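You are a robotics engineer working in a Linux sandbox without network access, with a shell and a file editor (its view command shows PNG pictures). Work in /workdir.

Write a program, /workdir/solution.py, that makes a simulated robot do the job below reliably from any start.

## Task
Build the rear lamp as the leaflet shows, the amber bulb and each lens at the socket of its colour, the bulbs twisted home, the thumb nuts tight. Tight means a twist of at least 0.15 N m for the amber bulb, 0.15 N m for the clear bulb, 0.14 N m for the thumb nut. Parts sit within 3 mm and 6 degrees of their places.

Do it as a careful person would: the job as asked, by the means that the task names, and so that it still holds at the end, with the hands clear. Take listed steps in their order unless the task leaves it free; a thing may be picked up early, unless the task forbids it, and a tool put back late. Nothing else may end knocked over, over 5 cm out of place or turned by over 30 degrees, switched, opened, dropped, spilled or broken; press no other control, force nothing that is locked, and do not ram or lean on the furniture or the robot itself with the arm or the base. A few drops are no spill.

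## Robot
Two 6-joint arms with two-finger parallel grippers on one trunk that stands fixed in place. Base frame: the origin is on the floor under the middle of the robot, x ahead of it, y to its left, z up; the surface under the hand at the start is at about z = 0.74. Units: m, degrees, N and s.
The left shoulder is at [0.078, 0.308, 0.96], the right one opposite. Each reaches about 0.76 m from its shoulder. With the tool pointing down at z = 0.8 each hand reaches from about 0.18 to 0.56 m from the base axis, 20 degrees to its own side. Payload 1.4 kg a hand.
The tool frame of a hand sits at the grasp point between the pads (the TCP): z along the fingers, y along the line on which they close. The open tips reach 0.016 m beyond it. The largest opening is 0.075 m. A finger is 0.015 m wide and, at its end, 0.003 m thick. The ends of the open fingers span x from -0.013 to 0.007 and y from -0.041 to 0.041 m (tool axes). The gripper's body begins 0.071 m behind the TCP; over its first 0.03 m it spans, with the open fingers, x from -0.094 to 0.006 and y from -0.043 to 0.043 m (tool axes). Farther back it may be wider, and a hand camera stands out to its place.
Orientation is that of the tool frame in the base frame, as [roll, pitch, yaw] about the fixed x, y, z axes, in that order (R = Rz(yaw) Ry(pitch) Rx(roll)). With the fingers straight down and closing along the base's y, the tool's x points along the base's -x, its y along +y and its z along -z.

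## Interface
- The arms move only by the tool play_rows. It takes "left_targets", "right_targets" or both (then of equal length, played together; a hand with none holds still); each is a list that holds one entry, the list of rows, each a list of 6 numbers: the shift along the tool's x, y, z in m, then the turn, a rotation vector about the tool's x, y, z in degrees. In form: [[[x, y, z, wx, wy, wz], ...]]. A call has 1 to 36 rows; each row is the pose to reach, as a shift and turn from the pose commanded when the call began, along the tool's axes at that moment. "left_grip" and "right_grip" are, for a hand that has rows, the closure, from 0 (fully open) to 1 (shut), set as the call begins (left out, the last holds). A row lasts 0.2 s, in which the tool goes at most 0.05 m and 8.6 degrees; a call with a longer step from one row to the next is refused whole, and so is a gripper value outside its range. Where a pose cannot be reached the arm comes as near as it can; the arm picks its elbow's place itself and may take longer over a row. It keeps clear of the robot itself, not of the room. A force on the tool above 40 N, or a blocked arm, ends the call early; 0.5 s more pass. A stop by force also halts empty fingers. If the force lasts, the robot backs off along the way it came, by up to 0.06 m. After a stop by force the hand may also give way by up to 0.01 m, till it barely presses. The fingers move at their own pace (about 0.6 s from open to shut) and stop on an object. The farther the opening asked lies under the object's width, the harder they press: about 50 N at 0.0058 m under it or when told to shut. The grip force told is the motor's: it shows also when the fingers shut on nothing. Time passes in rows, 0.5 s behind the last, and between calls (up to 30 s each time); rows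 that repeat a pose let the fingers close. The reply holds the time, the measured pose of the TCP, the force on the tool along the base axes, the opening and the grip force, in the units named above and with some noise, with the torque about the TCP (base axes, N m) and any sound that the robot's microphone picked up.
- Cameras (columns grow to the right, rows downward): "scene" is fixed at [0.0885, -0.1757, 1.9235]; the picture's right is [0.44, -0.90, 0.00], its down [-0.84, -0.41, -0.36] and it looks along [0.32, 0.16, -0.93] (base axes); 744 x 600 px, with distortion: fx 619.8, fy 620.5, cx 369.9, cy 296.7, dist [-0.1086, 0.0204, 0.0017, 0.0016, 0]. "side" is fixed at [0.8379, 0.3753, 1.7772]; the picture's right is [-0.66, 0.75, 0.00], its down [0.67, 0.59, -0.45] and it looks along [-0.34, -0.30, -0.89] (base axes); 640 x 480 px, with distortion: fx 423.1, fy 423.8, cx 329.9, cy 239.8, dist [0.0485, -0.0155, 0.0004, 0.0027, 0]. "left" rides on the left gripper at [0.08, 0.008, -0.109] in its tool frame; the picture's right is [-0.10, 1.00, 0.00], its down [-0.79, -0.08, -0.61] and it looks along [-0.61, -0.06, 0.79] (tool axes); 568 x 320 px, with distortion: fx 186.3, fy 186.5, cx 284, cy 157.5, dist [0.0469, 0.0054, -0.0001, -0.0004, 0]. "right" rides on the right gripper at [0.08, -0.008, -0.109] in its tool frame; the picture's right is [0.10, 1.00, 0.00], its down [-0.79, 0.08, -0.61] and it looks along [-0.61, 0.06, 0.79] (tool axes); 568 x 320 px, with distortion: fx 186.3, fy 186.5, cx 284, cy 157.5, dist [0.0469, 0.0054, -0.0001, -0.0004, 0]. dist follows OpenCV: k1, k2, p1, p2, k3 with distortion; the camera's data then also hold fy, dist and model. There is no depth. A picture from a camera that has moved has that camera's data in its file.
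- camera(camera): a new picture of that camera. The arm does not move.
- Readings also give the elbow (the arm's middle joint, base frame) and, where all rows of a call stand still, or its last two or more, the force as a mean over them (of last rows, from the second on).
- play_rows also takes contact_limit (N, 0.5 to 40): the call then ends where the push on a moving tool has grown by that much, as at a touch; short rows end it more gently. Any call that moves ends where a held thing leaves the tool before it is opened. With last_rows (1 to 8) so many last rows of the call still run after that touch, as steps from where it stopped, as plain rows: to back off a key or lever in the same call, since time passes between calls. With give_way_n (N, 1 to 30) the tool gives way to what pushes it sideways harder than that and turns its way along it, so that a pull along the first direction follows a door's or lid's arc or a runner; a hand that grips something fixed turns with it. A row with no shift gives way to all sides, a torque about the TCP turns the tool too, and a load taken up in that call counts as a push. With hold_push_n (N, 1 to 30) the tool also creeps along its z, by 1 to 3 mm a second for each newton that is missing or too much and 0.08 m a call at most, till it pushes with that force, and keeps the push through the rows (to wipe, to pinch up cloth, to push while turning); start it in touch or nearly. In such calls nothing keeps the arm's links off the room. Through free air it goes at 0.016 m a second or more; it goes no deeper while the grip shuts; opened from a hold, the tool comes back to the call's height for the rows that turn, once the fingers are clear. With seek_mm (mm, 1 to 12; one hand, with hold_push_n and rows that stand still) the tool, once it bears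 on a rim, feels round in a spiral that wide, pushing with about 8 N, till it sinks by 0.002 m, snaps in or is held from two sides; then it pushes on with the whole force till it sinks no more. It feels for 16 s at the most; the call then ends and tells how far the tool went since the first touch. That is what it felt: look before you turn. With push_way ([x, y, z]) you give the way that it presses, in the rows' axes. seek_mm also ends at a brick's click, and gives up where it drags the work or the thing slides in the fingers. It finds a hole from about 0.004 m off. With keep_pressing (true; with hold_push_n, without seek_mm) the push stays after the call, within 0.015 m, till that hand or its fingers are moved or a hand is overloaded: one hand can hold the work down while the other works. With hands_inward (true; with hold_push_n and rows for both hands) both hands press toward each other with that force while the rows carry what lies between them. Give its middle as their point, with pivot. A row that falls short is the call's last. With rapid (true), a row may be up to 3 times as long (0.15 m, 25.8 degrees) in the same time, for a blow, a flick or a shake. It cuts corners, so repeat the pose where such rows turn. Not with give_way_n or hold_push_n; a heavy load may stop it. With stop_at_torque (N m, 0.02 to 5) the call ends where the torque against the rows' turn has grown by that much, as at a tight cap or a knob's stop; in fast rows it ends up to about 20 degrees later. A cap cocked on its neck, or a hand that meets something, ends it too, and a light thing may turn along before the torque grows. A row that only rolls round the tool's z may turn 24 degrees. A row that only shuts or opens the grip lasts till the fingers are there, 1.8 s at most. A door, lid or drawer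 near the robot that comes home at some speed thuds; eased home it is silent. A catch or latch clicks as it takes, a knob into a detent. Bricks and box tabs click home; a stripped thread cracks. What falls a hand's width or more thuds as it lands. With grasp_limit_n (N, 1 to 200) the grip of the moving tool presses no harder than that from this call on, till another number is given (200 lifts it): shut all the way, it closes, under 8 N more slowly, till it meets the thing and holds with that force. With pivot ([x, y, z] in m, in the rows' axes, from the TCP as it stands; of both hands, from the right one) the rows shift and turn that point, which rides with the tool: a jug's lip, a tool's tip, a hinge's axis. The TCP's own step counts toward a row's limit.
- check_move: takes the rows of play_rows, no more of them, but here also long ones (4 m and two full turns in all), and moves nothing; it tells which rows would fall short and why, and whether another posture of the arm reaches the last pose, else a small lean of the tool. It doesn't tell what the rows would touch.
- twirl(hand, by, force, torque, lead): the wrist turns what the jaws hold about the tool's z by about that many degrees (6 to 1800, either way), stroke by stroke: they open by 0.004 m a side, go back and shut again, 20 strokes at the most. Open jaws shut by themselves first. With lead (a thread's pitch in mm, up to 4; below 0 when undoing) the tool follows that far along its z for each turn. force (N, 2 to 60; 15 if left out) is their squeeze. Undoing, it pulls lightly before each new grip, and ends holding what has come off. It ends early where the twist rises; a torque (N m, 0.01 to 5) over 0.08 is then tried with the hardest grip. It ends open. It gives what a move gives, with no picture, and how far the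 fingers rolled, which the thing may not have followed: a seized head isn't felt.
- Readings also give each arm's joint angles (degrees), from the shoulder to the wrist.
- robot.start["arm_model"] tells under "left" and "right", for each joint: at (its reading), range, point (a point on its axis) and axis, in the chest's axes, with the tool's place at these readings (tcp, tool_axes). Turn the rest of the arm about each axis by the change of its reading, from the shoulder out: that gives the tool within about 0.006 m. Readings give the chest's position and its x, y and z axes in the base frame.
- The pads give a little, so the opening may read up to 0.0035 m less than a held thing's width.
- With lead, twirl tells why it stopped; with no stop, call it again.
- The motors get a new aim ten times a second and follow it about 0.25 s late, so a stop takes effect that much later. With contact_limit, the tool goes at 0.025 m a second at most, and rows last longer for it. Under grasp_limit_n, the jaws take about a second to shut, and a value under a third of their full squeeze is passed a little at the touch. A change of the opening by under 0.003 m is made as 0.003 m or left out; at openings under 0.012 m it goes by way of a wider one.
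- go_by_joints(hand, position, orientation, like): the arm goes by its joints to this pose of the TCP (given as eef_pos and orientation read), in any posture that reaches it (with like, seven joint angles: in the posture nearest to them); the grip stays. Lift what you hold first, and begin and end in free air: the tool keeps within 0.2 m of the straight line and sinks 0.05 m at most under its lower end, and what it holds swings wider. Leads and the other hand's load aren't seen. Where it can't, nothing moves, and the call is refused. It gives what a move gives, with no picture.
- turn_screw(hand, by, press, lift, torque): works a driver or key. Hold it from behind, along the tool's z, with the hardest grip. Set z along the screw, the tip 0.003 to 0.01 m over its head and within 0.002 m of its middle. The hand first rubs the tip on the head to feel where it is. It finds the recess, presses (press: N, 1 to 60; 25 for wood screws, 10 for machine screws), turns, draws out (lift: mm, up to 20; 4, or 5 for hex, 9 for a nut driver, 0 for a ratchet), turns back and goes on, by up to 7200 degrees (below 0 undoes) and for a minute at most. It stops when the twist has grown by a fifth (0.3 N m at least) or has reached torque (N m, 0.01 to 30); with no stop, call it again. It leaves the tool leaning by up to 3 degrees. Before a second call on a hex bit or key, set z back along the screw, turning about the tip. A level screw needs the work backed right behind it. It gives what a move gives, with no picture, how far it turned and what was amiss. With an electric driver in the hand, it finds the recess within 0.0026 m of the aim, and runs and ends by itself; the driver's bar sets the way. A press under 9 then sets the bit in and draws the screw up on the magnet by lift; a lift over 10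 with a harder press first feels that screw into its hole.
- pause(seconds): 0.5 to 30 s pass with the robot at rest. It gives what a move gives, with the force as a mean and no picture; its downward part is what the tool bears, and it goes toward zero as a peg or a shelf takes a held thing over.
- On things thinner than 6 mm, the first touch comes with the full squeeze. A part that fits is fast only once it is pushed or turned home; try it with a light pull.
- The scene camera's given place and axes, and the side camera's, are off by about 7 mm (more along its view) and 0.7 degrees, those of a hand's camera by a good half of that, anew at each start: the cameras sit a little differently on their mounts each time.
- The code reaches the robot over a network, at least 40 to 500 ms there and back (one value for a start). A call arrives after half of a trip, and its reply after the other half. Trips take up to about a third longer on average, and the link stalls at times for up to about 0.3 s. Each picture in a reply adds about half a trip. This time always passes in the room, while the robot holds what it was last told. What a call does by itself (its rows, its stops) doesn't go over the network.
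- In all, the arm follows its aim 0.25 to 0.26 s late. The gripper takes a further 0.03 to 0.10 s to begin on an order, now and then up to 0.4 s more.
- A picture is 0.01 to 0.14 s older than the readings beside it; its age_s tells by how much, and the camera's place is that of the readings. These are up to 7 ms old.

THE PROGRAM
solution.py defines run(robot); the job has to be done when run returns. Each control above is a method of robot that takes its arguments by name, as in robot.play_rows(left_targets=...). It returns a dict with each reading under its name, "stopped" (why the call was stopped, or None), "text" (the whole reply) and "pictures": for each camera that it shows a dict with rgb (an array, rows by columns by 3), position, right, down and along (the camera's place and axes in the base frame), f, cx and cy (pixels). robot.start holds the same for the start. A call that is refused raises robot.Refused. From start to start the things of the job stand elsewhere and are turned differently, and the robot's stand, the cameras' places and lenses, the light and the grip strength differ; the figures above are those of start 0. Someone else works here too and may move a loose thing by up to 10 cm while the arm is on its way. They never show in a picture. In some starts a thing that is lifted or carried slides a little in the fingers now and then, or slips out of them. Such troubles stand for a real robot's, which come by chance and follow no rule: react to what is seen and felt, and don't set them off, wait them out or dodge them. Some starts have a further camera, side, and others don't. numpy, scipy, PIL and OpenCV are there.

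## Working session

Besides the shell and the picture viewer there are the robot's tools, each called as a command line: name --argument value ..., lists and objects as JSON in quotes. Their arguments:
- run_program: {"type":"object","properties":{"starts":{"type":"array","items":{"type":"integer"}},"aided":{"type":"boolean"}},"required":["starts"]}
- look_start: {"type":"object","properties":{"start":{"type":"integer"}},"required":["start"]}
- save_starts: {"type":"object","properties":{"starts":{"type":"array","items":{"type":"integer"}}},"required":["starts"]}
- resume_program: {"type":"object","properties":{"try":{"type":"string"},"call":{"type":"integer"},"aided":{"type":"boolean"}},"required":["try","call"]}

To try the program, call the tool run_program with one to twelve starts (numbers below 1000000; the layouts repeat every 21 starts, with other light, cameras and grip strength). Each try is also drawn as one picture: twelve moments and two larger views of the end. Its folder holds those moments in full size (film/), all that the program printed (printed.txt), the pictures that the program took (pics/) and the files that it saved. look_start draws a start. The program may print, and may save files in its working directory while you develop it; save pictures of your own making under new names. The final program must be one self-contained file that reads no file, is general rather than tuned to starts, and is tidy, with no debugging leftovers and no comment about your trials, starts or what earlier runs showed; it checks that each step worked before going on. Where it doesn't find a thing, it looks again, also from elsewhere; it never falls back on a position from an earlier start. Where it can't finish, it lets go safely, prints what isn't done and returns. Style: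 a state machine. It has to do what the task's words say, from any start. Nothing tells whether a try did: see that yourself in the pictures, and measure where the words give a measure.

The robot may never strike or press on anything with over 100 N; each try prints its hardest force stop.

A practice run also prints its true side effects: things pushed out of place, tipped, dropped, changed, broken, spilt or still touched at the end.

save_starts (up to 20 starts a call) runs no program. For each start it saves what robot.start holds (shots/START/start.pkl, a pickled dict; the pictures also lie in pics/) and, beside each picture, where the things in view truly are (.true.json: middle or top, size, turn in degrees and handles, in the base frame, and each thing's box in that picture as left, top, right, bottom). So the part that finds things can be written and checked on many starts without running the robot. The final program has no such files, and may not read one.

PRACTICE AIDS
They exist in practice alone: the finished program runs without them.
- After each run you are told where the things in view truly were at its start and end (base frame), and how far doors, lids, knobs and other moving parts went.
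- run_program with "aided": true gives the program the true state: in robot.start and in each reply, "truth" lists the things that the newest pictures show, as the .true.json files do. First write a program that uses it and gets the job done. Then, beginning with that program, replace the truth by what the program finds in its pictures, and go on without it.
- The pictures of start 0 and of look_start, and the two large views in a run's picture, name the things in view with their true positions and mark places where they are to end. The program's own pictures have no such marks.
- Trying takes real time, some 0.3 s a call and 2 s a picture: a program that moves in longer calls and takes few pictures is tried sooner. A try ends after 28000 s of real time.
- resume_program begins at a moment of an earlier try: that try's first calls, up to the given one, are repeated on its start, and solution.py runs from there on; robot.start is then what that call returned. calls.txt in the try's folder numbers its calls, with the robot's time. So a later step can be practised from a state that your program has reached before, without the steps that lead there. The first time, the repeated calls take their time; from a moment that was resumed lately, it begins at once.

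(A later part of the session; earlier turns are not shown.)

```bash
cd /workdir && cat src/p3_vision.py
```

```text
# ---------------------------------------------------------------- seeing

class View:
    """A picture with its camera. T is the best estimate of the camera's pose."""

    def __init__(self, picture):
        self.rgb = np.ascontiguousarray(picture["rgb"])
        self.height, self.width = self.rgb.shape[:2]
        self.focal = np.array([picture["f"], picture.get("fy", picture["f"])])
        self.centre = np.array([picture["cx"], picture["cy"]])
        self.dist = np.array(picture.get("dist", np.zeros(5)), float)
        u, _, v = np.linalg.svd(np.c_[picture["right"], picture["down"], picture["along"]])
        self.told = pose(u @ v, picture["position"])
        self.T = self.told
        self.blind = np.zeros((self.height, self.width), np.uint8)
        self.lab = cv2.cvtColor(self.rgb.astype(np.float32) / 255, cv2.COLOR_RGB2Lab)
        light, a, b = cv2.split(self.lab)
        value = self.rgb.max(2).astype(np.float32)
        # Scaled so that a plain edge steps by one or more. The last three together are the tone ANY.
        self.tones = np.stack([-light / 10, value / 25, -b / 9, (a + 0.6 * b) / 12, light / 8, a / 4, b / 4])
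        self.slopes = {}

    def pixels(self, P):
        depth = np.maximum(P[..., 2], 1e-3)
        x, y = np.clip(P[..., 0] / depth, -2, 2), np.clip(P[..., 1] / depth, -2, 2)
        k1, k2, p1, p2, k3 = self.dist
        r2 = x * x + y * y
        f = 1 + r2 * (k1 + r2 * (k2 + r2 * k3))
        return np.stack([x * f + 2 * p1 * x * y + p2 * (r2 + 2 * x * x),
                         y * f + p1 * (r2 + 2 * y * y) + 2 * p2 * x * y], -1) * self.focal + self.centre

    def project(self, P):
        return self.pixels(apply(inv(self.T), P))

    def shows(self, P, border=3):
        """Whether points lie in the picture and clear of the gripper."""
        C = apply(inv(self.T), P)
        u = self.pixels(C)
        inside = (C[:, 2] > 0.02) & (u >= border).all(1) & (u < (self.width - border, self.height - border)).all(1)
        i = np.where(inside[:, None], u + 0.5, 0).astype(int)
        return inside & (self.blind[i[:, 1], i[:, 0]] == 0)

    def blank(self, P, margin):
        hull = cv2.convexHull(np.round(self.project(P)).astype(np.int32))
        cv2.fillConvexPoly(self.blind, hull, 1)
        cv2.polylines(self.blind, [hull], True, 1, 2 * margin + 1)

    def slope(self, blur):
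        """Gradients of the tones, scaled so that a step of one gives one at any blur."""
        if blur not in self.slopes:
            soft = np.stack([cv2.GaussianBlur(t, (0, 0), blur) for t in self.tones])
            self.slopes[blur] = np.stack(np.gradient(soft, axis=(2, 1)), -1) * np.float32(2.5 * np.hypot(blur, 1))
        return self.slopes[blur]


class Contour:
    """The visible edges of a set of parts at the pose T: where they fall in the picture, and how they move."""

    def __init__(self, view, parts, T, others=()):
        eye = view.T[:3, 3]
        placed = [(shape, T @ offset) for shape, offset in parts]
        found = []
        for shape, A in placed:
            E = shape.edges(apply(inv(A), eye))
            found.append(np.c_[apply(A, E[:, :3]), E[:, 3:6] @ A[:3, :3].T, E[:, 6:9] @ A[:3, :3].T, E[:, 9]])
        E = np.vstack(found)
        E = E[view.shows(E[:, :3])]
        E = E[~hidden(E[:, :3], eye, placed + list(others))]
        self.points, self.tone = E[:, :3], E[:, 9].astype(int)
        self.at = view.project(self.points)
        step = view.project(self.points + E[:, 3:6]) - self.at
        normal = unit(np.c_[step[:, 1], -step[:, 0]])
        outward = view.project(self.points + E[:, 6:9] * 1e-4) - self.at
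        self.normal = normal * np.sign((normal * outward).sum(1))[:, None]
        self.weight = np.minimum(norm(step, axis=1) / 2, 2)
        slide = np.stack([view.project(self.points + e * 1e-5) - self.at for e in np.eye(3)], -1) / 1e-5
        self.flow = np.concatenate([slide, np.cross((self.points - T[:3, 3])[:, None], slide)], -1)

    def match(self, view, reach):
        """For each point, the distance along its normal to the best edge, and whether there is one."""
        s = np.arange(-reach - 1, reach + 1.01, 0.5)
        along = np.c_[-self.normal[:, 1], self.normal[:, 0]]
        X = (self.at[:, None, None] + s[:, None, None] * self.normal[:, None, None]
             + np.array([-0.8, 0, 0.8])[:, None] * along[:, None, None])
        steps = np.zeros((len(X), len(s) - 4))
        for tone in np.unique(self.tone):
            rows = self.tone == tone
            images = view.tones[tone:] if tone == ANY else view.tones[tone:tone + 1]
            v = np.array([map_coordinates(t, [X[rows, ..., 1], X[rows, ..., 0]], order=1, mode="nearest").mean(-1)
                          for t in images])
            d = v[..., :-4] - v[..., 4:]
            steps[rows] = norm(d, axis=0) if tone == ANY else d[0]
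        s = s[2:-2]
        peaks = np.zeros(steps.shape, bool)
        peaks[:, 1:-1] = (steps[:, 1:-1] >= steps[:, :-2]) & (steps[:, 1:-1] > steps[:, 2:])
        merit = np.where(peaks, np.sqrt(np.maximum(steps, 0)) * np.exp(-0.5 * (s / reach) ** 2), 0)
        k, i = np.clip(merit.argmax(1), 1, len(s) - 2), np.arange(len(X))
        before, best, after = steps[i, k - 1], steps[i, k], steps[i, k + 1]
        fine = np.clip(0.5 * (before - after) / np.minimum(before - 2 * best + after, -1e-6), -0.5, 0.5)
        return s[k] + 0.5 * fine, (merit.max(1) > 0) & (best > 0.3)


def hidden(P, eye, placed):
    """Which points are hidden from the eye by the placed shapes."""
    sight = unit(eye - P)
    out = np.zeros(len(P), bool)
    for shape, A in placed:
        if not shape.hides:
            continue
        to_centre = apply(A, shape.centre) - P
        nearest = (to_centre * sight).sum(1)
        i = np.nonzero(~out & (norm(np.cross(to_centre, sight), axis=1) < shape.radius) & (nearest > -shape.radius))[0]
        if len(i):
            first = np.maximum(nearest[i] - shape.radius, 2 * MM)
            t = first[:, None] + np.arange(0, 2 * shape.radius, 2.5 * MM)
            inside = shape.distance(apply(inv(A), P[i, None] + t[..., None] * sight[i, None])) < -0.3 * MM
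            out[i] = (inside & (t < norm(eye - P[i], axis=1)[:, None])).any(1)
    return out


def coarse_search(view, contour, cov):
    """Tries a grid of poses over the ways in which the contour is most unsure; gives the best and the grid's step."""
    pick = np.linspace(0, len(contour.at) - 1, min(len(contour.at), 110)).astype(int)
    at, normal, weight, tone = (a[pick] for a in (contour.at, contour.normal, contour.weight, contour.tone))
    root = np.linalg.cholesky(cov + 1e-14 * np.eye(6))
    flow = contour.flow[pick] @ root
    across = np.einsum("nk,nkj->nj", normal, flow) * np.sqrt(weight / weight.sum())[:, None]
    _, sizes, ways = np.linalg.svd(across, full_matrices=False)
    step = 1.0
    while np.prod(2 * np.floor(3 * sizes / step) + 1) > 12000:
        step *= 1.2
    axes = [np.arange(-n, n + 1) * step / max(size, 1e-9) for size, n in zip(sizes, np.floor(3 * sizes / step))]
    grid = np.stack(np.meshgrid(*axes), -1).reshape(-1, 6)
    grid = grid[norm(grid, axis=1) < 3.6] @ ways
    u = np.round(at + np.einsum("nkj,gj->gnk", flow, grid)).astype(int)
    x, y = np.clip(u[..., 0], 0, view.width - 1), np.clip(u[..., 1], 0, view.height - 1)
    slopes = view.slope(float(np.ceil(step * 1.4) / 2))
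    fall = -(slopes[tone, y, x] * normal).sum(-1)
    rows = tone == ANY
    if rows.any():
        fall[:, rows] = norm((slopes[ANY:, y[:, rows], x[:, rows]] * normal[rows]).sum(-1), axis=0)
    fall = np.clip(fall, -0.3, 4)
    merit = np.where(view.blind[y, x] | (x != u[..., 0]) | (y != u[..., 1]), 0.2, fall / (1 + np.abs(fall)))
    score = merit @ weight / weight.sum() - 0.004 * (grid ** 2).sum(1)
    return root @ grid[score.argmax()], step


class Sighting:
    """A pose fitted to a picture. fit is the share of the visible contour that lies on edges."""

    def __init__(self, T, information=None, fit=0.0, length=0.0):
        self.T, self.information, self.fit, self.length = T, information, fit, length

    def good(self, fit=0.55, length=10):
        return self.fit >= fit and self.length >= length


def locate(view, parts, T0, cov, others=()):
    """Fits the parts, expected at T0 with the covariance cov, to the edges of the picture."""
    T, step, window = T0, 1.0, cov
    for _ in range(2):
        contour = Contour(view, parts, T, others)
        if len(contour.at) < 8:
            return Sighting(T0)
        d, step = coarse_search(view, contour, window)
        T = moved(T, d)
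        if step < 1.5:
            break
        across = np.einsum("nk,nkj->nj", contour.normal, contour.flow)
        window = np.linalg.inv(np.linalg.inv(cov) + across.T @ across / len(across) / (1.5 * step) ** 2)
    # The seventh unknown is how many pixels the whole outline looks fatter than it is.
    prior = np.zeros((7, 7))
    prior[:6, :6], prior[6, 6] = np.linalg.inv(cov), 1 / 0.25 ** 2
    fat = 0.0
    for reach in (max(3.0, 2 * round(step)), 2.5, 2.0, 2.0):
        contour = Contour(view, parts, T, others)
        if len(contour.at) < 8:
            return Sighting(T0)
        miss, found = contour.match(view, reach)
        J = np.c_[np.einsum("nk,nkj->nj", contour.normal, contour.flow), np.ones(len(miss))]
        length = contour.weight.sum()
        trust = contour.weight * found * min(1, 40 / length) / 0.35 ** 2
        x, start = np.r_[np.zeros(6), fat], np.r_[gap(T0, T), 0]
        for _ in range(6):
            w = trust / (1 + ((miss - J @ x) / (reach / 4)) ** 2)
            data = J.T @ (J * w[:, None])
            x = np.linalg.solve(data + prior, J.T @ (w * miss) - prior @ start)
        T, fat = moved(T, x[:6]), x[6]
    information = data[:6, :6] - np.outer(data[:6, 6], data[:6, 6]) / (data[6, 6] + prior[6, 6])
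    fit = contour.weight[found & (np.abs(miss - J @ x) < 0.8)].sum() / length
    return Sighting(T, information, fit, length)


# ---------------------------------------------------------------- what is known

class Belief:
    """One Kalman filter over the errors of both arms, of the cameras and of the places of all things."""

    def __init__(self):
        self.cov = np.zeros((0, 0))
        self.slots = {}

    def reset(self, owner, cov):
        if owner not in self.slots:
            self.slots[owner] = slice(len(self.cov), len(self.cov) + len(cov))
            self.cov = np.pad(self.cov, (0, len(cov)))
        s = self.slots[owner]
        self.cov[s], self.cov[:, s] = 0, 0
        self.cov[s, s] = cov

    def loosen(self, owner, cov):
        self.cov[self.slots[owner], self.slots[owner]] += cov

    def fade(self, owner, keep, variance):
        s = self.slots[owner]
        self.cov[s] *= keep[:, None]
        self.cov[:, s] *= keep
        self.loosen(owner, np.diag((1 - keep ** 2) * variance))

    def rows(self, blocks):
        H = np.zeros((len(blocks[0][1]), len(self.cov)))
        for owner, block in blocks:
            H[:, self.slots[owner]] += block
        return H

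    def expected(self, blocks):
        """Covariance of an apparent pose that hangs on the given (owner, Jacobian) blocks."""
        H = self.rows(blocks)
        return H @ self.cov @ H.T + spread(0.15, 0.15, 0.1, 0.1)

    def learn(self, blocks, residual, information):
        """Moves all owners until residual() is gone, and takes in what the picture told."""
        weigh = np.linalg.inv(self.expected(blocks))
        link = self.cov @ self.rows(blocks).T
        for _ in range(2):
            change = link @ weigh @ residual()
            for owner, s in self.slots.items():
                owner.nudge(change[s])
        self.cov -= link @ (weigh - weigh @ np.linalg.inv(weigh + information) @ weigh) @ link.T
        self.cov = (self.cov + self.cov.T) / 2


class Thing:
    """A rigid set of (shape, offset) parts. It rides on its parent (an arm or a thing), if it has one."""

    def __init__(self, belief, kind, parts, T, cov, colour=None):
        self.belief, self.kind, self.colour = belief, kind, colour
        self.parts = parts if isinstance(parts, list) else [(parts, np.eye(4))]
        self.shape = self.parts[0][0]
        self.name = f"{colour} {kind}" if colour else kind
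        self.put(T, cov)

    def put(self, T, cov, parent=None):
        self.parent, self.local = parent, T if parent is None else inv(parent.T) @ T
        axes = np.kron(np.eye(2), self.frame()[:3, :3])
        self.belief.reset(self, axes.T @ cov @ axes)

    def frame(self):
        return np.eye(4) if self.parent is None else self.parent.T

    @property
    def T(self):
        return self.frame() @ self.local

    def nudge(self, d):
        self.local = moved(self.local, d)

    def loosen(self, cov):
        axes = np.kron(np.eye(2), self.frame()[:3, :3])
        self.belief.loosen(self, axes.T @ cov @ axes)

    def blocks(self):
        """How its pose hangs on the unknowns of the belief."""
        own = [(self, np.kron(np.eye(2), self.frame()[:3, :3]))]
        if self.parent is None:
            return own
        carry = lever(self.T[:3, 3] - self.parent.T[:3, 3])
        return own + [(owner, carry @ block) for owner, block in self.parent.blocks()]

    def placed(self):
        T = self.T
        return [(shape, T @ offset) for shape, offset in self.parts]

    def solids(self):
        """What the gripper must keep clear of."""
        return self.placed()

    def cloud(self):
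        return np.vstack([apply(offset, shape.cloud) for shape, offset in self.parts])

    def middle(self):
        return apply(self.T, self.shape.centre)


def housing_parts():
    return ([(HOUSING, np.eye(4)), (GLAND, shift(0.108, 0.047, 0.004))]
            + [(SOCKET, shift(x)) for x in SOCKET_X.values()] + [(STUD, shift(x * MM)) for x in (-STUD_X, STUD_X)])
```

```bash
cd /workdir && cat src/p4_arm.py src/p4b_survey.py
```

```text
# ---------------------------------------------------------------- an arm

# The errors of an arm: zeros and gains of its joints, their sag, its foot, its camera's mount, and a rest that drifts.
ZERO, GAIN, SAG, FOOT, MOUNT, DRIFT = (slice(*ends) for ends in itertools.pairwise((0, 6, 12, 15, 21, 27, 33)))
DRIFT_VARIANCE = np.diag(spread(0.6, 0.6, 0.1, 0.1))
MID_POSTURE = rad([0, 35, 95, 50, 0, 0])
BACKLASH = rad([0.12, 0.08, 0.04, 0.03, 0.06, 0.08])
ROWS, ROW_TIME = 36, 0.2


def overhang(q):
    """How far the hand stands out from the shoulder, the elbow and the wrist."""
    return np.cumsum([0.2 * np.sin(q[1:4].sum()), FOREARM * np.sin(q[1] + q[2] - ELBOW_BEND),
                      UPPER_ARM * np.sin(q[1])])[::-1]


def eased(length, step):
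    """Fractions of a way that start and end gently and advance by step at most."""
    n = 1
    while True:
        pace = np.minimum(np.minimum(np.arange(1, n + 1), np.arange(n, 0, -1)) / 3, 1)
        if pace.sum() * step >= length:
            return np.cumsum(pace) / pace.sum()
        n += 1


class Arm:
    """Joint readings q, the true tool pose T that they stand for, and moves that allow for the joints' friction."""

    def __init__(self, robot, hand, belief):
        self.robot, self.hand, self.belief = robot, hand, belief
        self.errors, self.play_taken = np.zeros(DRIFT.stop), np.zeros(6)
        self.q, self.held = None, None
        self.read(robot.start)
        self.aim, self.aim_known = self.q.copy(), False
        self.mount = inv(forward(hand, self.q)[0]) @ View(robot.start["pictures"][hand]).told
        self.drag_scale = np.ones((2, 6))
        self.seen_at = self.q.copy()
        belief.reset(self, self.prior())

    def prior(self):
        sigma = np.r_[rad([1, 1, 1, 4, 4, 4]), [0.006] * 6, rad([0.8] * 3), [7 * MM] * 3, rad([0.3, 0.3, 0.01]),
                      [3 * MM] * 3, rad([0.4] * 3), np.sqrt(DRIFT_VARIANCE)]
        # The wrong zeros turn the hand, but leave its tip near its place.
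        mix, T = np.eye(len(sigma)), forward(self.hand, MID_POSTURE)[0]
        for j, dq in enumerate(np.eye(6) * 1e-5):
            mix[FOOT, j][:3] = -gap(T, forward(self.hand, MID_POSTURE + dq)[0])[:3] / 1e-5
        return mix @ np.diag(sigma ** 2) @ mix.T

    # The model of the arm

    def slip(self, q, errors):
        """True joint angles less their readings."""
        d = errors[ZERO] + errors[GAIN] * (q - MID_POSTURE)
        d[1:4] += errors[SAG] * (overhang(q) - overhang(MID_POSTURE))
        return d

    def foot(self, errors):
        home = pose(p=ARM_BASE[self.hand])
        return moved(home, errors[FOOT]) @ inv(home)

    def tool(self, errors):
        q = self.q - self.play_taken + self.slip(self.q, errors)
        return moved(self.foot(errors) @ forward(self.hand, q)[0], errors[DRIFT])

    def tool_at(self, q):
        true = forward(self.hand, q + self.slip(q, self.errors))[0]
        return moved(self.foot(self.errors) @ true, self.errors[DRIFT])

    def camera(self, errors):
        return self.tool(errors) @ moved(self.mount, errors[MOUNT])

    def true_joints(self, T):
        return inverse(self.hand, inv(self.foot(self.errors)) @ moved(T, -self.errors[DRIFT]))

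    def reading_for(self, T):
        q = self.true_joints(T)
        return None if q is None else q - self.slip(q - self.slip(q, self.errors), self.errors)

    def jacobian(self, model):
        T = model(self.errors)
        return np.array([gap(T, model(self.errors + d)) for d in np.eye(len(self.errors)) * 1e-6]).T / 1e-6

    def blocks(self):
        return [(self, self.jacobian(self.tool))]

    def nudge(self, d):
        self.errors = self.errors + d
        self.T = self.tool(self.errors)

    # Readings

    def read(self, reply):
        hand = self.hand
        turn = Rotation.from_euler("xyz", reply[f"{hand}_orientation"], degrees=True).as_matrix()
        j, flip = reply[f"{hand}_joint angles"], -SIDE[hand]
        told = rad([flip * j[0], j[1], j[3], j[4], flip * (j[5] - 90), flip * j[6]])
        fine = inverse(hand, pose(turn, reply[f"{hand}_eef_pos"]))
        self.set_joints(fine if fine is not None and np.abs(fine - told).max() < rad(0.4) else told)
        self.width, self.squeeze = reply[f"{hand}_grip_width"], reply[f"{hand}_gripper_force"]
        self.force, self.moment = np.array(reply[f"{hand}_contact_force"]), np.array(reply[f"{hand}_moment"])
        self.reply = reply
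        return reply

    def set_joints(self, q):
        if self.q is not None:
            self.play_taken = np.clip(self.play_taken + q - self.q, -BACKLASH, BACKLASH)
        self.q = q
        self.T = self.tool(self.errors)

    def picture(self):
        view = View(self.robot.camera(camera=self.hand)["pictures"][self.hand])
        keep = np.ones(len(self.errors))
        keep[DRIFT] = np.exp(-norm((self.q - self.seen_at) * (1, 1, 1, 0.5, 0.5, 0.3)) / rad(40))
        self.belief.fade(self, keep, np.r_[np.zeros(DRIFT.start), DRIFT_VARIANCE])
        self.nudge(self.errors * (keep - 1))
        self.seen_at = self.q.copy()
        view.T = self.camera(self.errors)
        return view

    # Moves

    def drag(self, q, way):
        """How far the aim must lead joints that turn the given way."""
        load = np.abs(overhang(q))
        size = rad([0.3, 0.3 + 2.6 * load[0], 0.4 + 1.3 * load[1], 0.7, 0.65, 0.6])
        return way * size * np.where(way > 0, *self.drag_scale)

    def play(self, aims, grip=None, **options):
        """Plays rows of joint aims; gives the last reply."""
        if not self.aim_known:
            self.resync()
        poses = [forward(self.hand, self.aim)[0]]
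        for q in aims:
            d = gap(poses[-1], forward(self.hand, np.clip(q, JOINT_LOW - rad(2), JOINT_HIGH + rad(2)))[0])
            n = int(max(norm(d[:3]) / 0.048, norm(d[3:]) / rad(8.3))) + 1
            poses += [moved(poses[-1], d * k / n) for k in range(1, n + 1)]
        if grip is not None:
            options[f"{self.hand}_grip"] = float(np.clip(1 - grip / OPENING, 0, 1))
        for first in range(0, len(poses) - 1, ROWS):
            steps = [inv(poses[first]) @ T for T in poses[first + 1:first + 1 + ROWS]]
            rows = [[*map(float, D[:3, 3]), *map(float, deg(rotvec(D[:3, :3])))] for D in steps]
            reply = self.read(self.robot.play_rows(**{f"{self.hand}_targets": [rows]}, **options))
            if reply["stopped"] or "out of reach" in reply["text"] or {"hold_push_n", "give_way_n"} & set(options):
                self.aim, self.aim_known = self.q.copy(), False
                if reply["stopped"]:
                    return reply
        if self.aim_known:
            self.aim = np.clip(aims[-1], JOINT_LOW - rad(2), JOINT_HIGH + rad(2))
        return reply

    def follow(self, path, learn=True, **options):
        """Takes the joints through the given readings, leading each by its friction."""
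        if not self.aim_known:
            self.resync()
        aims, at, way = [], self.q.copy(), np.zeros(6)
        for q in path:
            turning = np.abs(q - at) > rad(0.08) + BACKLASH
            way = np.where(turning, np.sign(q - at), way)
            at = np.where(turning, q, at)
            aims.append(np.where(way == 0, self.aim, q + self.drag(q, way)))
        reply = self.play(aims, **options)
        if learn and self.aim_known:
            size = (self.aim - self.q) / self.drag(self.q, np.where(way == 0, 1, way))
            for j in np.nonzero(way)[0]:
                k = int(way[j] < 0)
                self.drag_scale[k, j] *= 1 + 0.3 * np.clip(size[j] - 1, -0.5, 0.5)
        return reply

    def travel(self, stops, speed=0.2, **options):
        """Goes through joint space by way of the readings stops."""
        path = []
        for start, goal in itertools.pairwise([self.q, *stops]):
            samples = [forward(self.hand, start + t * (goal - start))[0] for t in np.linspace(0, 1, 13)]
            steps = np.array([gap(A, B) for A, B in itertools.pairwise(samples)])
            length = 12 * np.maximum(norm(steps[:, :3], axis=1), 0.3 * norm(steps[:, 3:], axis=1)).max()
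            path += [start + t * (goal - start) for t in eased(length, speed * ROW_TIME)]
        return self.follow(path, **options)

    def line(self, T, speed):
        d = gap(self.T, T)
        length = max(norm(d[:3]), 0.2 * norm(d[3:]))
        return [self.reading_for(moved(self.T, t * d)) for t in eased(length, speed * ROW_TIME)]

    def glide(self, T, speed=0.06, **options):
        """Takes the tool along a straight line to the true pose T."""
        return self.follow(self.line(T, speed), **options)

    def resync(self):
        """Makes the aim known again, after a call that moved it by itself. Needs free air."""
        T = forward(self.hand, self.q)[0]
        self.aim, self.aim_known = self.q.copy(), True
        self.read(self.robot.go_by_joints(hand=self.hand, position=T[:3, 3].tolist(),
                                          orientation=Rotation.from_matrix(T[:3, :3]).as_euler("xyz", True).tolist()))

    def set_grip(self, width, force=None):
        options = {} if force is None else {"grasp_limit_n": force}
        return self.play([self.q], grip=width, **options)

    def twirl(self, **options):
        self.aim_known = False
        return self.read(self.robot.twirl(hand=self.hand, **options))


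# ---------------------------------------------------------------- finding things on the bench

def ramp(x, low, high):
    return np.clip((x - low) / (high - low), 0, 1)


def lying(shape_tilt, height, x=0.0, y=0.0, yaw=0.0, along=0.0):
    """The pose of a round thing on its side: the point along its axis lies at the height over x, y."""
    R = rot_z(yaw) @ rot_y(rad(shape_tilt))
    return pose(R, np.array([x, y, BENCH + height]) - R[:, 2] * along)


def bulb_lying(x, y, yaw):
    return lying(82, 13 * MM, x, y, yaw, GLOBE)


def reflector_lying(x, y, yaw):
    return lying(62.8, 20.6 * MM, x, y, yaw, 16 * MM)


class Overview:
    """Tells the stuffs in a picture by their colour against the bench, and finds things by their plan."""
    FAR, NEAR, WIDE = 0.95, 0.15, 0.8

    def __init__(self, view):
        self.view = view
        r, g, b = cv2.split(np.log(cv2.GaussianBlur(view.rgb.astype(np.float32), (0, 0), 0.6) + 8))
        colour = np.dstack([(r + g + b) / 3, r - g, b - g])
        P = self.grid(0.01, 0).reshape(-1, 3)
        P = P[view.shows(P) & (np.abs(P[:, 0] - 0.55) < 0.2) & (np.abs(P[:, 1]) < 0.55)]
        column, row = np.round(view.project(P)).astype(int).T
        x, y = np.meshgrid(np.linspace(-1, 1, view.width), np.linspace(-1, 1, view.height))
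        terms, samples = np.dstack([x ** 0, x, y, x * x, x * y, y * y]), colour[row, column]
        bench = np.median(samples, 0)
        for tolerance in (1.5, 1, 0.7):
            plain = (np.abs(samples - bench) / (0.12, 0.05, 0.05)).max(1) < tolerance
            smooth = np.linalg.lstsq(terms[row, column][plain], samples[plain], rcond=None)[0]
            bench = terms[row, column] @ smooth
        light, red, blue = cv2.split((colour - terms @ smooth).astype(np.float32))
        grey = ramp(blue, 0.015, 0.05) * ramp(np.abs(red), 0.25, 0.12)
        self.stuffs = {
            "bench": ramp(np.abs(light), 0.35, 0.25) * ramp(np.hypot(red, blue), 0.08, 0.05),
            "black": ramp(light, -0.4, -0.65) * grey,
            "blue": ramp(red, -0.3, -0.6) * ramp(blue, 0.25, 0.45),
            "grey": grey * ramp(light, -0.7, -0.45),
            "clear": grey * ramp(light, -0.3, -0.12),
            "wood": ramp(red, 0.08, 0.15) * ramp(red, 0.45, 0.35) * ramp(blue, -0.15, -0.25),
            "amber": ramp(red, 0.33, 0.42) * ramp(blue, -0.45, -0.65),
            "red": ramp(red, 0.5, 0.8) * ramp(blue, -0.6, -0.3),
            "chrome": np.maximum(ramp(light, -0.25, -0.45), grey * ramp(light, 0, -0.2))
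                      * ramp(blue, -0.3, -0.15) * ramp(np.abs(red), 0.35, 0.2)}
        self.stuffs["other"] = 1 - self.stuffs["bench"]
        self.free = 1 - view.blind

    def grid(self, step, height):
        x, y = np.meshgrid(np.arange(self.NEAR, self.FAR, step), np.arange(-self.WIDE, self.WIDE, step), indexing="ij")
        return np.dstack([x, y, np.full_like(x, BENCH + height)])

    def sample(self, stuff, P):
        u = self.view.project(P).astype(np.float32)
        return cv2.remap(self.stuffs[stuff] * self.free, u[..., 0], u[..., 1], cv2.INTER_LINEAR)

    def bench_edges(self):
        """The x of the bench's front, and the y of its right and its left end."""
        P = self.grid(2 * MM, 0)
        xs, ys, bench = P[:, 0, 0], P[0, :, 1], self.sample("bench", P)
        front = xs[np.argmax(cv2.blur(bench[:, np.abs(ys) < 0.45], (1, 3)).mean(1) > 0.4)]
        inside = ys[bench[(xs > front) & (xs < front + 0.4)].mean(0) > 0.4]
        return front, inside[0], inside[-1]

    def cover(self, P, margin=1, inside=True):
        """Rules out the part of the picture that the points span, or all but that part."""
        hull = cv2.convexHull(np.round(self.view.project(P)).astype(np.int32))
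        mask = cv2.polylines(cv2.fillConvexPoly(np.zeros_like(self.free), hull, 1), [hull], True, 1, 2 * margin + 1)
        self.free = self.free * (mask != inside)

    def find(self, stuff, shape, poses, height, allowed=None):
        """The best place for the section of a shape at a height, in one of the poses about the origin, and its score."""
        step = 4 * MM if shape.radius > 0.08 else 2 * MM
        P = self.grid(step, height)
        plan, n = self.sample(stuff, P), int((shape.radius + 0.02 + norm(apply(poses[0], shape.centre)[:2])) / step)
        x, y = np.mgrid[-n:n + 1, -n:n + 1] * step
        best = (-1, None)
        for T in poses:
            d = shape.distance(apply(inv(T), np.dstack([x, y, np.full_like(x, BENCH + height)])))
            within, around = d < -0.5 * MM, (d > 3 * MM) & (d < 10 * MM)
            score = cv2.filter2D(plan, -1, within / within.sum() - around / around.sum(), borderType=cv2.BORDER_REPLICATE)
            if allowed is not None:
                score[~allowed(P)] = -1
            i = np.unravel_index(score.argmax(), score.shape)
            if score[i] > best[0]:
                best = score[i], shift(*P[i][:2]) @ T
        return best
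```

```bash
cd /workdir && cat src/p5_world.py src/p6_plan.py exp/common.py build.py s1.py; cat last.sh; cat looks.py; cat off.py; cat lib.py
```

```text
# ---------------------------------------------------------------- the world as known

class World:
    """Both arms and all things, kept up to date by pictures."""

    def __init__(self, robot):
        self.robot, self.belief = robot, Belief()
        self.arms = {hand: Arm(robot, hand, self.belief) for hand in HANDS}
        self.things = []

    def add(self, kind, parts, T, cov, colour=None):
        self.things.append(Thing(self.belief, kind, parts, T, cov, colour))
        return self.things[-1]

    def all(self, kind, colour=None):
        return [t for t in self.things if t.kind == kind and colour in (None, t.colour)]

    def one(self, kind, colour=None):
        return self.all(kind, colour)[0]

    def wall_distance(self, P):
        return 0.9 - P[:, 0]

    def picture(self, arm):
        """A hand picture in which the gripper is marked as blind."""
        view = arm.picture()
        for sign in (1, -1):
            for near, far in itertools.pairwise(apply(arm.T, finger_corners(arm.width, sign))):
                view.blank(np.vstack([near, far]), 3)
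        view.blank(apply(arm.T, list(itertools.product((-0.094, 0.007), (-0.05, 0.05), (-0.07, -0.1)))), 5)
        return view

    def sight(self, arm, view, thing, slack=None):
        """Looks for a thing where it is expected, give or take the covariance slack."""
        view.T = arm.camera(arm.errors)
        cov = self.belief.expected(self.apparent(arm, thing)) + (0 if slack is None else slack)
        others = [part for t in self.things if t is not thing for part in t.placed()]
        return locate(view, thing.parts, thing.T, cov, others)

    def apparent(self, arm, thing):
        carry = lever(thing.T[:3, 3] - arm.camera(arm.errors)[:3, 3])
        return thing.blocks() + [(arm, -carry @ arm.jacobian(arm.camera))]

    def take_in(self, arm, view, thing, sighting):
        seen = inv(view.T) @ sighting.T
        self.belief.learn(self.apparent(arm, thing), lambda: gap(thing.T, arm.camera(arm.errors) @ seen),
                          sighting.information)

    def learn_mount(self, arm):
        """Tells from the outline of the open fingers how the camera sits on the hand."""
        view = arm.picture()
        fingers = Thing(self.belief, "fingers", Fingers(), arm.T, spread(0.2, 0.4, 0.1, 0.1))
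        fingers.put(arm.T, spread(0.2, 0.4, 0.1, 0.1), arm)
        sighting = locate(view, fingers.parts, fingers.T, self.belief.expected(self.apparent(arm, fingers)))
        if sighting.good(0.6, 60):
            self.take_in(arm, view, fingers, sighting)
        return sighting.good(0.6, 60)


# ---------------------------------------------------------------- planning

ALL_ROUND = [pose(rot_z(a)) for a in rad(np.arange(0, 360, 10))]
END_FOR_END = [np.eye(4), pose(rot_z(np.pi))]
RAISE = rad([0, -10, 0, 10, 0, 0])
TIP = np.array([(FINGER_FRONT, 0, FINGER[0, 0]), (FINGER[0, 1], 0, FINGER[0, 0])])


def box(xs, ys, zs, step):
    axes = [np.linspace(a, b, int(np.ceil((b - a) / step)) + 1) for a, b in (xs, ys, zs)]
    P = np.array(list(itertools.product(*axes)))
    return P[((P == P.min(0)) | (P == P.max(0))).any(1)] * MM


@functools.cache
def gripper_cloud(millimetres):
    """Points on fingers, body and camera in the tool frame, at an opening."""
    points = [box((-94, 6), (-45, 45), (-101, -71), 15), box((-74, -14), (-30, 30), (-170, -110), 20),
              box((70, 103), (-22, 22), (-132, -100), 16), box((0, 60), (-10, 10), (-135, -120), 20)]
    for z in np.r_[16:-12:-4, -12:-72:-10] * MM:
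        back, thick = (np.interp(-z, -FINGER[:, 0], FINGER[:, k]) for k in (1, 2))
        xs = np.linspace(back, FINGER_FRONT, 4 if z > -0.02 else 7)
        points.append([(x, sign * (millimetres * MM / 2 + t), z) for x in xs for t in (0, thick) for sign in (1, -1)])
    return np.vstack(points)


class Grip:
    """A way to hold a thing: the tool's pose in the thing's frame, and the turns that leave the thing alike."""

    def __init__(self, tool, width, opening, force, spins=ALL_ROUND, cost=0.0):
        self.tool, self.width, self.opening, self.force = tool, width, opening, force
        self.spins, self.cost = spins, cost


def pinch(point, pitch, depth, yaw=0.0):
    """The tool, leant by pitch, with the point of a thing between its pads and depth short of their tips."""
    R = pointing_down(yaw, rad(pitch), yaw)
    return pose(R, point) @ shift(z=depth - FINGER[0, 0])


def pinch_above(point, pitch, yaw=0.0):
    """As pinch, with the lowest corner of the tips at the height of the point."""
    G = pinch(point, pitch, 4 * MM, yaw)
    return shift(z=point[2] - apply(G, TIP)[:, 2].min()) @ G


def posture_cost(q):
    """Grows as a posture nears the end of a joint; infinite beyond it."""
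    if q is None:
        return np.inf
    room = np.minimum(q - JOINT_LOW, JOINT_HIGH - q)
    return np.inf if room.min() < rad(2) else (np.maximum(1 - room / rad(20), 0) ** 2).sum() * 2 + 0.05 * q[5] ** 2


class Planner:
    """Finds grips and ways that the arms can reach and that keep clear of things."""

    def __init__(self, world):
        self.world = world

    def obstacles(self, ignore=()):
        return [(shape, inv(A), apply(A, shape.centre), apply(A, shape.cloud)[:, 2].max())
                for thing in self.world.things if thing not in ignore for shape, A in thing.solids()]

    def clearance(self, P, obstacles, enough=0.02):
        least = min(enough, P[:, 2].min() - BENCH, self.world.wall_distance(P).min())
        for shape, to_shape, centre, top in obstacles:
            near = P[P[:, 2] < top + least]
            near = near[norm(near - centre, axis=1) < shape.radius + least]
            if len(near):
                least = min(least, shape.distance(apply(to_shape, near)).min())
        return least

    def cost(self, arm, T, opening, obstacles, rise=0.05):
        """Of bringing the tool straight down to T."""
        if T[2, 2] > -0.3:
            return np.inf
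        cost = max(posture_cost(arm.reading_for(shift(z=z) @ T)) for z in (0, rise))
        if cost == np.inf:
            return cost
        cloud = apply(T, gripper_cloud(round(opening / MM)))
        fingers = gripper_cloud(round(opening / MM))[:, 2] > -0.02
        tips, rest = self.clearance(cloud[fingers], obstacles), self.clearance(cloud[~fingers], obstacles)
        if tips < 0.5 * MM or rest < 5 * MM:
            return np.inf
        return cost + np.exp(-tips / (3 * MM)) * 3 + np.exp(-rest / (6 * MM)) * 6

    def best_spin(self, arm, grip, T, obstacles):
        options = [(self.cost(arm, T @ spin @ grip.tool, grip.opening, obstacles), spin) for spin in grip.spins]
        return min(options, key=lambda option: option[0])

    def transfers(self, thing, grips, goal, arms=None):
        """All ways to carry a thing to the pose goal, cheapest first: cost, arm, grip, and spins at both ends."""
        obstacles, found = self.obstacles([thing]), []
        for arm, grip in itertools.product(arms or self.world.arms.values(), grips):
            first, spin = self.best_spin(arm, grip, thing.T, obstacles)
            if first < np.inf:
                last, end_spin = self.best_spin(arm, grip, goal, obstacles)
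                if last < np.inf:
                    found.append((first + last + grip.cost, arm, grip, spin, end_spin))
        return sorted(found, key=lambda way: way[0])

    def route(self, arm, goal):
        """Postures that lead to the readings goal over all things."""
        cloud = gripper_cloud(round(arm.width / MM))
        if arm.held:
            cloud = np.vstack([cloud, apply(arm.held.local, arm.held.cloud())])
        obstacles = self.obstacles([arm.held])

        def room(q):
            return self.clearance(apply(arm.tool_at(q), cloud), obstacles, 0.025)

        wanted, tried = min(room(arm.q), room(goal)) - 3 * MM, []
        for k in (0, 0.5, 1, 1.5, 2.2, 3):
            stops = [np.clip(q + k * RAISE, JOINT_LOW, JOINT_HIGH) for q in (arm.q, goal)] * (k > 0)
            stops = [arm.q] + stops + [goal]
            rooms = [room(a + t * (b - a)) - (wanted if norm(b - a) < 0.5 else max(wanted, 0.02 * np.sin(np.pi * t)))
                     for a, b in itertools.pairwise(stops) for t in np.linspace(0, 1, int(norm(b - a) / 0.07) + 2)]
            tried.append((min(rooms), stops[1:]))
            if min(rooms) >= 0:
                break
        return max(tried, key=lambda way: way[0])[1]


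import pickle,sys
np.set_printoptions(precision=2,suppress=True,linewidth=200)
LOG=open('log.txt','w')
def say(*a): print(*a,file=LOG,flush=True)
def overlay(view,sets,k=3,box=None):
    im=cv2.resize((255*(view.rgb[...,::-1]/255.)**0.75).astype(np.uint8),None,fx=k,fy=k,interpolation=cv2.INTER_CUBIC)
    for pts,col in sets:
        for u in pts: cv2.circle(im,tuple(np.round((u+0.5)*k-0.5).astype(int)),0,col,-1)
    return im
class Counting:
    def __init__(s,robot,n=0): s.r,s.n,s.start,s.Refused,s.truth=robot,n,robot.start,robot.Refused,[]
    def __getattr__(s,k):
        if k.startswith('_'): raise AttributeError(k)
        f=getattr(s.r,k)
        def g(**kw):
            s.n+=1; r=f(**kw)
            if r.get('truth'): s.truth=r['truth']
            return r
        return g
import types
sys.modules['sol']=types.ModuleType('sol')
for _k,_v in list(globals().items()):
    if isinstance(_v,type) and _v.__module__==__name__: _v.__module__='sol'; setattr(sys.modules['sol'],_k,_v)
def save(W,tag):
    r=W.robot; W.robot=None
    for a in W.arms.values(): a.robot=None
    pickle.dump((W,r.n),open(f'/workdir/ck/{tag}.pkl','wb')); W.robot=r
    for a in W.arms.values(): a.robot=r
    say('CHECKPOINT',tag,'call',r.n); print('CHECKPOINT',tag,'call',r.n)
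def load(robot,tag):
    W,n=pickle.load(open(f'/workdir/ck/{tag}.pkl','rb')); W.robot=Counting(robot,n)
    for a in W.arms.values(): a.robot=W.robot; a.aim_known=False
    WORLD[0]=W; return W
def truth(W,*names):
    W.robot.camera(camera='scene'); T=list(W.robot.truth)
    for c in('side',):
        try: W.robot.camera(camera=c); T+=[t for t in W.robot.truth if t not in T]
        except Exception: pass
    out=[t for t in T if any(n in t['name'] for n in names)]
    say('   truth',' | '.join(f"{t['name']} {t['centre']} {t['yaw']} t{t['tilt']}" for t in out)); return out
def look(W,a,tag=None,only=None):
    v=W.picture(a); o=[]; marks=[]
    for t in (only or sorted(W.things,key=lambda t:-t.shape.radius)):
        if not only and(v.shows(apply(t.T,t.cloud())).mean()<.4 or norm(t.middle()-v.T[:3,3])>(.45 if t.shape.radius>.1 else .3))or(t.kind=='reflector' and t.T[2,3]>.745): continue
        s=W.sight(a,v,t); d=gap(t.T,s.T)
        if s.good(.55,12): W.take_in(a,v,t,s); marks.append(t)
        o.append(f'{t.name} {s.fit:.2f}/{s.length:.0f} {d[:3]*1e3}')
    say('look',tag,' | '.join(o))
    if tag:
        v.T=a.camera(a.errors); cv2.imwrite(f'L_{tag}.png',overlay(v,[(Contour(v,t.parts,t.T).at,(0,255,0)) for t in W.things if t in marks],2))
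    return v
def brief(a,tag=''):
    r=a.reply; lines=[l for l in r['text'].split('\n') if not l.startswith(('stops so far','time_s','left_','right_','chest','truth','left joints','right joints'))]
    say(tag,'p',a.T[:3,3]*1e3,'F',a.force,'M',a.moment,'w',round(a.width*1e3,1),a.squeeze,' '.join(lines)[:900])
def down(x,y,z,yaw=0,lean=0,to=0): return pose(pointing_down(rad(yaw),rad(lean),rad(to)),(x,y,z))
def go(a,T,speed=.2): a.travel(Planner(WORLD[0]).route(a,a.reading_for(T)),speed)
WORLD=[None]
def world0(robot):
    W=World(Counting(robot)); c=spread(1,.3,.1,.5)
    W.add('housing',housing_parts(),on_bench(.4634,-.1103,rad(172.8)),c); W.add('seal',SEAL,on_bench(.6495,.3061,rad(-89),.017),c); W.add('bezel',BEZEL,on_bench(.584,-.3714,rad(-100.7),.017),c)
    c=spread(.5,.2,.1,.1)
    for k,p in(('red',(.444,-.245)),('amber',(.442,-.479)),('clear',(.427,-.356))): W.add('lens',LENS[k],on_bench(*p),c,k)
    for p in((.479,.098),(.584,.096),(.579,-.001)): W.add('reflector',REFLECTOR,on_bench(*p),c)
    for p in((.36,-.216),(.349,-.401)): W.add('nut',NUT,on_bench(*p),c)
    W.add('rblock',REFLECTOR_BLOCK,on_bench(.4777,.3062,rad(-90)),spread(1,.3,.1,.5)); W.add('bblock',BULB_BLOCK,on_bench(.3833,.2763,rad(-90)),spread(1,.3,.1,.5))
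    WORLD[0]=W; return W
PARK={h:down(.22,SIDE[h]*.5,.96) for h in HANDS}

def snap(W,a,tag):
    p=W.robot.camera(camera=a.hand)['pictures'][a.hand]; pickle.dump((p,a.camera(a.errors),a.T,a.width),open(f'S_{tag}.pkl','wb')); cv2.imwrite(f'S_{tag}.png',p['rgb'][...,::-1])

def pick(W,t,grips,goal,tag,arms=None,see=True):
    ways=Planner(W).transfers(t,grips,goal,arms); say('ways',[(round(w[0],1),w[1].hand[0],w[2].name) for w in ways[:8]])
    _,a,g,s0,s1=ways[0]
    def G(): return t.T@s0@g.tool
    a.set_grip(g.opening); go(a,shift(z=.05)@G()); look(W,a,tag+'a'); snap(W,a,tag+'a'); a.glide(shift(z=.022)@G()); 
    if see: look(W,a,tag+'b',[t])
    snap(W,a,tag+'b'); a.glide(G(),.04); brief(a,f'at {gap(G(),a.T)[:3]*1e3}'); a.set_grip(0,g.force); brief(a,'grip')
    t.put(t.T@s0,spread(1,1,2,2),a); a.held=t; a.glide(shift(z=.05)@a.T); brief(a,'lifted'); snap(W,a,tag+'c')
    return a,g,s1
def named(g,n): g.name=n; return g

def lying(x,y,h,tilt=82):
    """globe centre over x,y; h = heading from cap to globe"""
    R=rot_z(h)@rot_y(rad(tilt)); return pose(R,np.array([x,y,BENCH+.013])-R[:,2]*GLOBE)
def web_grips(width,deep,force): return [named(Grip(pinch((.037,0,0),p,deep/np.cos(rad(p)),y),width,width+.016,force,END_FOR_END,(p/30)**2),(p,round(deg(y)))) for p in range(-30,56,5) for y in(np.pi/2,-np.pi/2)]
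import glob,sys
parts=[open(f).read() for f in sorted(glob.glob('/workdir/src/p*.py'))]
s=''.join(parts).rstrip()+'\n'
for f in sys.argv[1:]: s+='\n\n'+open(f).read()
open('/workdir/solution.py','w').write(s); compile(s,'solution.py','exec'); print(len(s.splitlines()),'lines')
exec(open('lib.py').read())
import tab,sys,time,collections
def turns(h,n,span=np.pi): return [on_bench(0,0,a,h) for a in np.arange(n)*span/n]
res=collections.defaultdict(list)
for s in map(int,sys.argv[1:]) if sys.argv[1:] else range(40):
    d=pickle.load(open(f'shots/{s}/start.pkl','rb')); v=View(d['pictures']['scene']); T=tab.truth(s); t0=time.time()
    O=Overview(v); f,r,l=O.bench_edges()
    class R: start=d
    for h in HANDS:
        a=Arm(R,h,Belief()); _,pts=forward(h,a.q); b=box((-55,55),(-55,55),(-55,55),200)
        for p,q in itertools.pairwise(pts): O.cover(np.vstack([p+b,q+b]))
        O.cover(np.vstack([apply(a.T,box((-110,15),(-80,80),(-190,20),300))])); O.cover(apply(a.T,box((0,120),(-30,30),(-140,-90),300)))
    O.cover(np.array([(x,y,BENCH) for x in(f+.002,1.) for y in(r+.006,l-.006)]),0,False)
    out=[]; free0=O.free.copy()
    def F(name,stuff,shape,poses,h,cover=True,allowed=None):
        sc,P=O.find(stuff,shape,poses,h,allowed)
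        if cover: O.cover(apply(P,shape.cloud))
        out.append((name,sc,P,apply(P,shape.centre))); return P
    F('lamp housing','black',HOUSING,turns(0,45),.02); F('blue seal','blue',SEAL,turns(.017,45),.018); F('chrome bezel','grey',BEZEL,turns(.017,45),.021)
    for k in(1,2): O.cover(apply(out[k][2]@shift(z=-.017),Slab(250,94,1,17).cloud))
    P=F('leaflet','other',Slab(170,430,1,270),[on_bench(0,0,a) for a in rad(np.arange(-20,21,2))],.01,False); O.cover(apply(P,LEAFLET_SHEET),4)
    P=F('reflector block','wood',REFLECTOR_BLOCK,turns(0,45),.006,False); keep=O.free; O.cover(apply(P,REFLECTOR_BLOCK.cloud)); B=F('bulb block','wood',BULB_BLOCK,turns(0,45),.012,False); O.free=keep
    for c,st in(('red','red'),('amber','amber'),('clear','grey')): F(c+' lens',c,LENS[c],turns(0,1),.018)
    for k in range(3): F('reflector bowl','chrome',REFLECTOR,turns(0,1),.026)
    for k in range(2): F('thumb nut','black',NUT,turns(0,1),.009)
    for c,st in(('amber','amber'),('clear','grey'),('clear','grey')):
        s1,P1=O.find(st,BULB[c],[bulb_lying(0,0,a) for a in rad(np.arange(0,360,15))],.011)
        holes=apply(B,[(x,0,0) for x in(-.055,0,.055)])
        s2,P2=O.find(st,BULB[c],turns(.004,1),.041,lambda P:norm(P[...,None,:2]-holes[:,:2],axis=-1).min(-1)<.006)
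        sc,P=max((s1,P1),(s2,P2),key=lambda o:o[0]); O.cover(apply(P,BULB[c].cloud),2); out.append((c+' bulb',sc,P,apply(P,BULB[c].centre)))
    def err(n,c): return min([np.array(t['centre'])-c for t in T if t['name']==n]or[np.ones(3)],key=lambda e:norm(e))
    off=np.median([err(n,c) for n,_,_,c in out if n!='leaflet'][:9],0)*(1,1,0)
    txt=[]
    for n,sc,P,c in out:
        e=err(n,c+off); ok=norm(e)<.02 or n=='leaflet'; res[n,ok].append(sc)
        if not ok and sc>.3 and 'block' not in n: txt.append(f'FALSE {n} {sc:.2f} {c[:2]}')
    for t in T:
        if any(n==t['name'] for n,*_ in out) and not any(n==t['name'] and norm(c+off-t['centre'])<.02 for n,_,_,c in out):
            u=np.round(v.project(np.array(t['centre'])-off)).astype(int); O2=free0[min(u[1],599),min(u[0],743)]; O2 and txt.append(f"MISS{'' if O2 else '(cov)'} {t['name']} {t['centre'][:2]}")
    txt and print(s,' | '.join(txt))
    im=np.ascontiguousarray(v.rgb[...,::-1]*(.6+.4*O.free[...,None])).astype(np.uint8)
    for n,sc,P,c in out: u=v.project(c).astype(int); cv2.putText(im,f'{n[0]}{n.split()[-1][0]}{sc:.1f}',(u[0]+5,u[1]),0,.4,(0,0,255),1); cv2.circle(im,tuple(u),2,(0,255,0),-1)
    cv2.imwrite(f'v/s{s}.png',im)
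for k in sorted(res): k[1] and print(k[0],len(res[k]),np.percentile(res[k],[0,10,50,90,100]))
d=$(ls -d runs/* | tail -1); echo $d; cat $d/log.txt | cut -c1-${1:-300}
import sys,cv2,numpy as np,glob
from mont import montage
d=sorted(glob.glob('runs/*'))[-1]; k=float(sys.argv[1]); cols=int(sys.argv[2]); w,h=[2*int(x) for x in sys.argv[3].split('x')]; ims=[]
for t in sys.argv[4:]:
    if t[0]=='S': im=cv2.resize((255*(cv2.imread(f'{d}/S_{t[1:]}.png')/255.)**.75).astype(np.uint8),None,fx=2,fy=2,interpolation=cv2.INTER_CUBIC)
    else: im=cv2.imread(f'{d}/L_{t}.png')
    im=im[max(260-h//2,0):260+h//2,max(568-w//2,0):568+w//2]
    im=cv2.resize(im,None,fx=k/2,fy=k/2,interpolation=cv2.INTER_CUBIC); cv2.putText(im,t,(4,16),0,.6,(0,0,255),2); ims.append(im)
montage(ims,cols,'v/m1.png')
import os,sys,types
os.chdir('/workdir/v')
src=open('/workdir/solution.py').read()
exec(compile(src,'solution.py','exec'),globals())
class Fake:
    start=None; Refused=Exception
import glob
for f in sorted(glob.glob('/workdir/src/p*.py')): exec(compile(open(f).read(),f,'exec'),globals())
import pickle
from mont import montage
np.set_printoptions(precision=2,suppress=True,linewidth=200)
def overlay(view,sets,k=3,box=None):
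    im=cv2.resize((255*(view.rgb[...,::-1]/255.)**0.75).astype(np.uint8),None,fx=k,fy=k,interpolation=cv2.INTER_CUBIC)
    for pts,col in sets:
        for u in pts: cv2.circle(im,tuple(np.round((u+0.5)*k-0.5).astype(int)),1 if k>2.5 else 0,col,-1)
    if box is not None:
        im=cv2.copyMakeBorder(im,600,600,600,600,0); x,y,w,h=[int(b*k) for b in box]; im=im[600+y-h:600+y+h,600+x-w:600+x+w]
    return im
```

```bash
cd /workdir && ls exp && cat tab.py && wc -l exp/*.py
```

```text
common.py
lag.py
x1.py
x10.py
x11.py
x12.py
x13.py
x14.py
x2.py
x3.py
x4.py
x5.py
x6.py
x7.py
x8.py
x9.py
import json,glob,pickle,sys
def truth(s):
    T={}
    for f in sorted(glob.glob(f'shots/{s}/pics/*.true.json')):
        for t in json.load(open(f))['things']:
            T[(t['name'],tuple(t['centre']))]=t
    return sorted(T.values(),key=lambda t:t['name'])
if __name__=='__main__':
  for s in range(21):
    d=pickle.load(open(f'shots/{s}/start.pkl','rb'))
    print('START',s,list(d['pictures']), d['pictures']['scene']['position'], round(d['pictures']['scene']['f']), d['pictures']['scene']['rgb'].shape, 'L',d['left_eef_pos'],'R',d['right_eef_pos'], d['chest position'])
    print('  ',' | '.join(f"{t['name'].replace('reflector','refl').replace('thumb ','').replace('lamp ','')} {t['centre'][0]:.2f},{t['centre'][1]:.2f},{t['centre'][2]:.3f} {t['yaw']:.0f}"+(f" t{t['tilt']}" if t['tilt'] else '') for t in truth(s)))
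   86 exp/common.py
   21 exp/lag.py
   19 exp/x1.py
   13 exp/x10.py
   15 exp/x11.py
   14 exp/x12.py
   13 exp/x13.py
   22 exp/x14.py
   20 exp/x2.py
   13 exp/x3.py
   12 exp/x4.py
   17 exp/x5.py
    9 exp/x6.py
   13 exp/x7.py
   20 exp/x8.py
   17 exp/x9.py
  324 total
```

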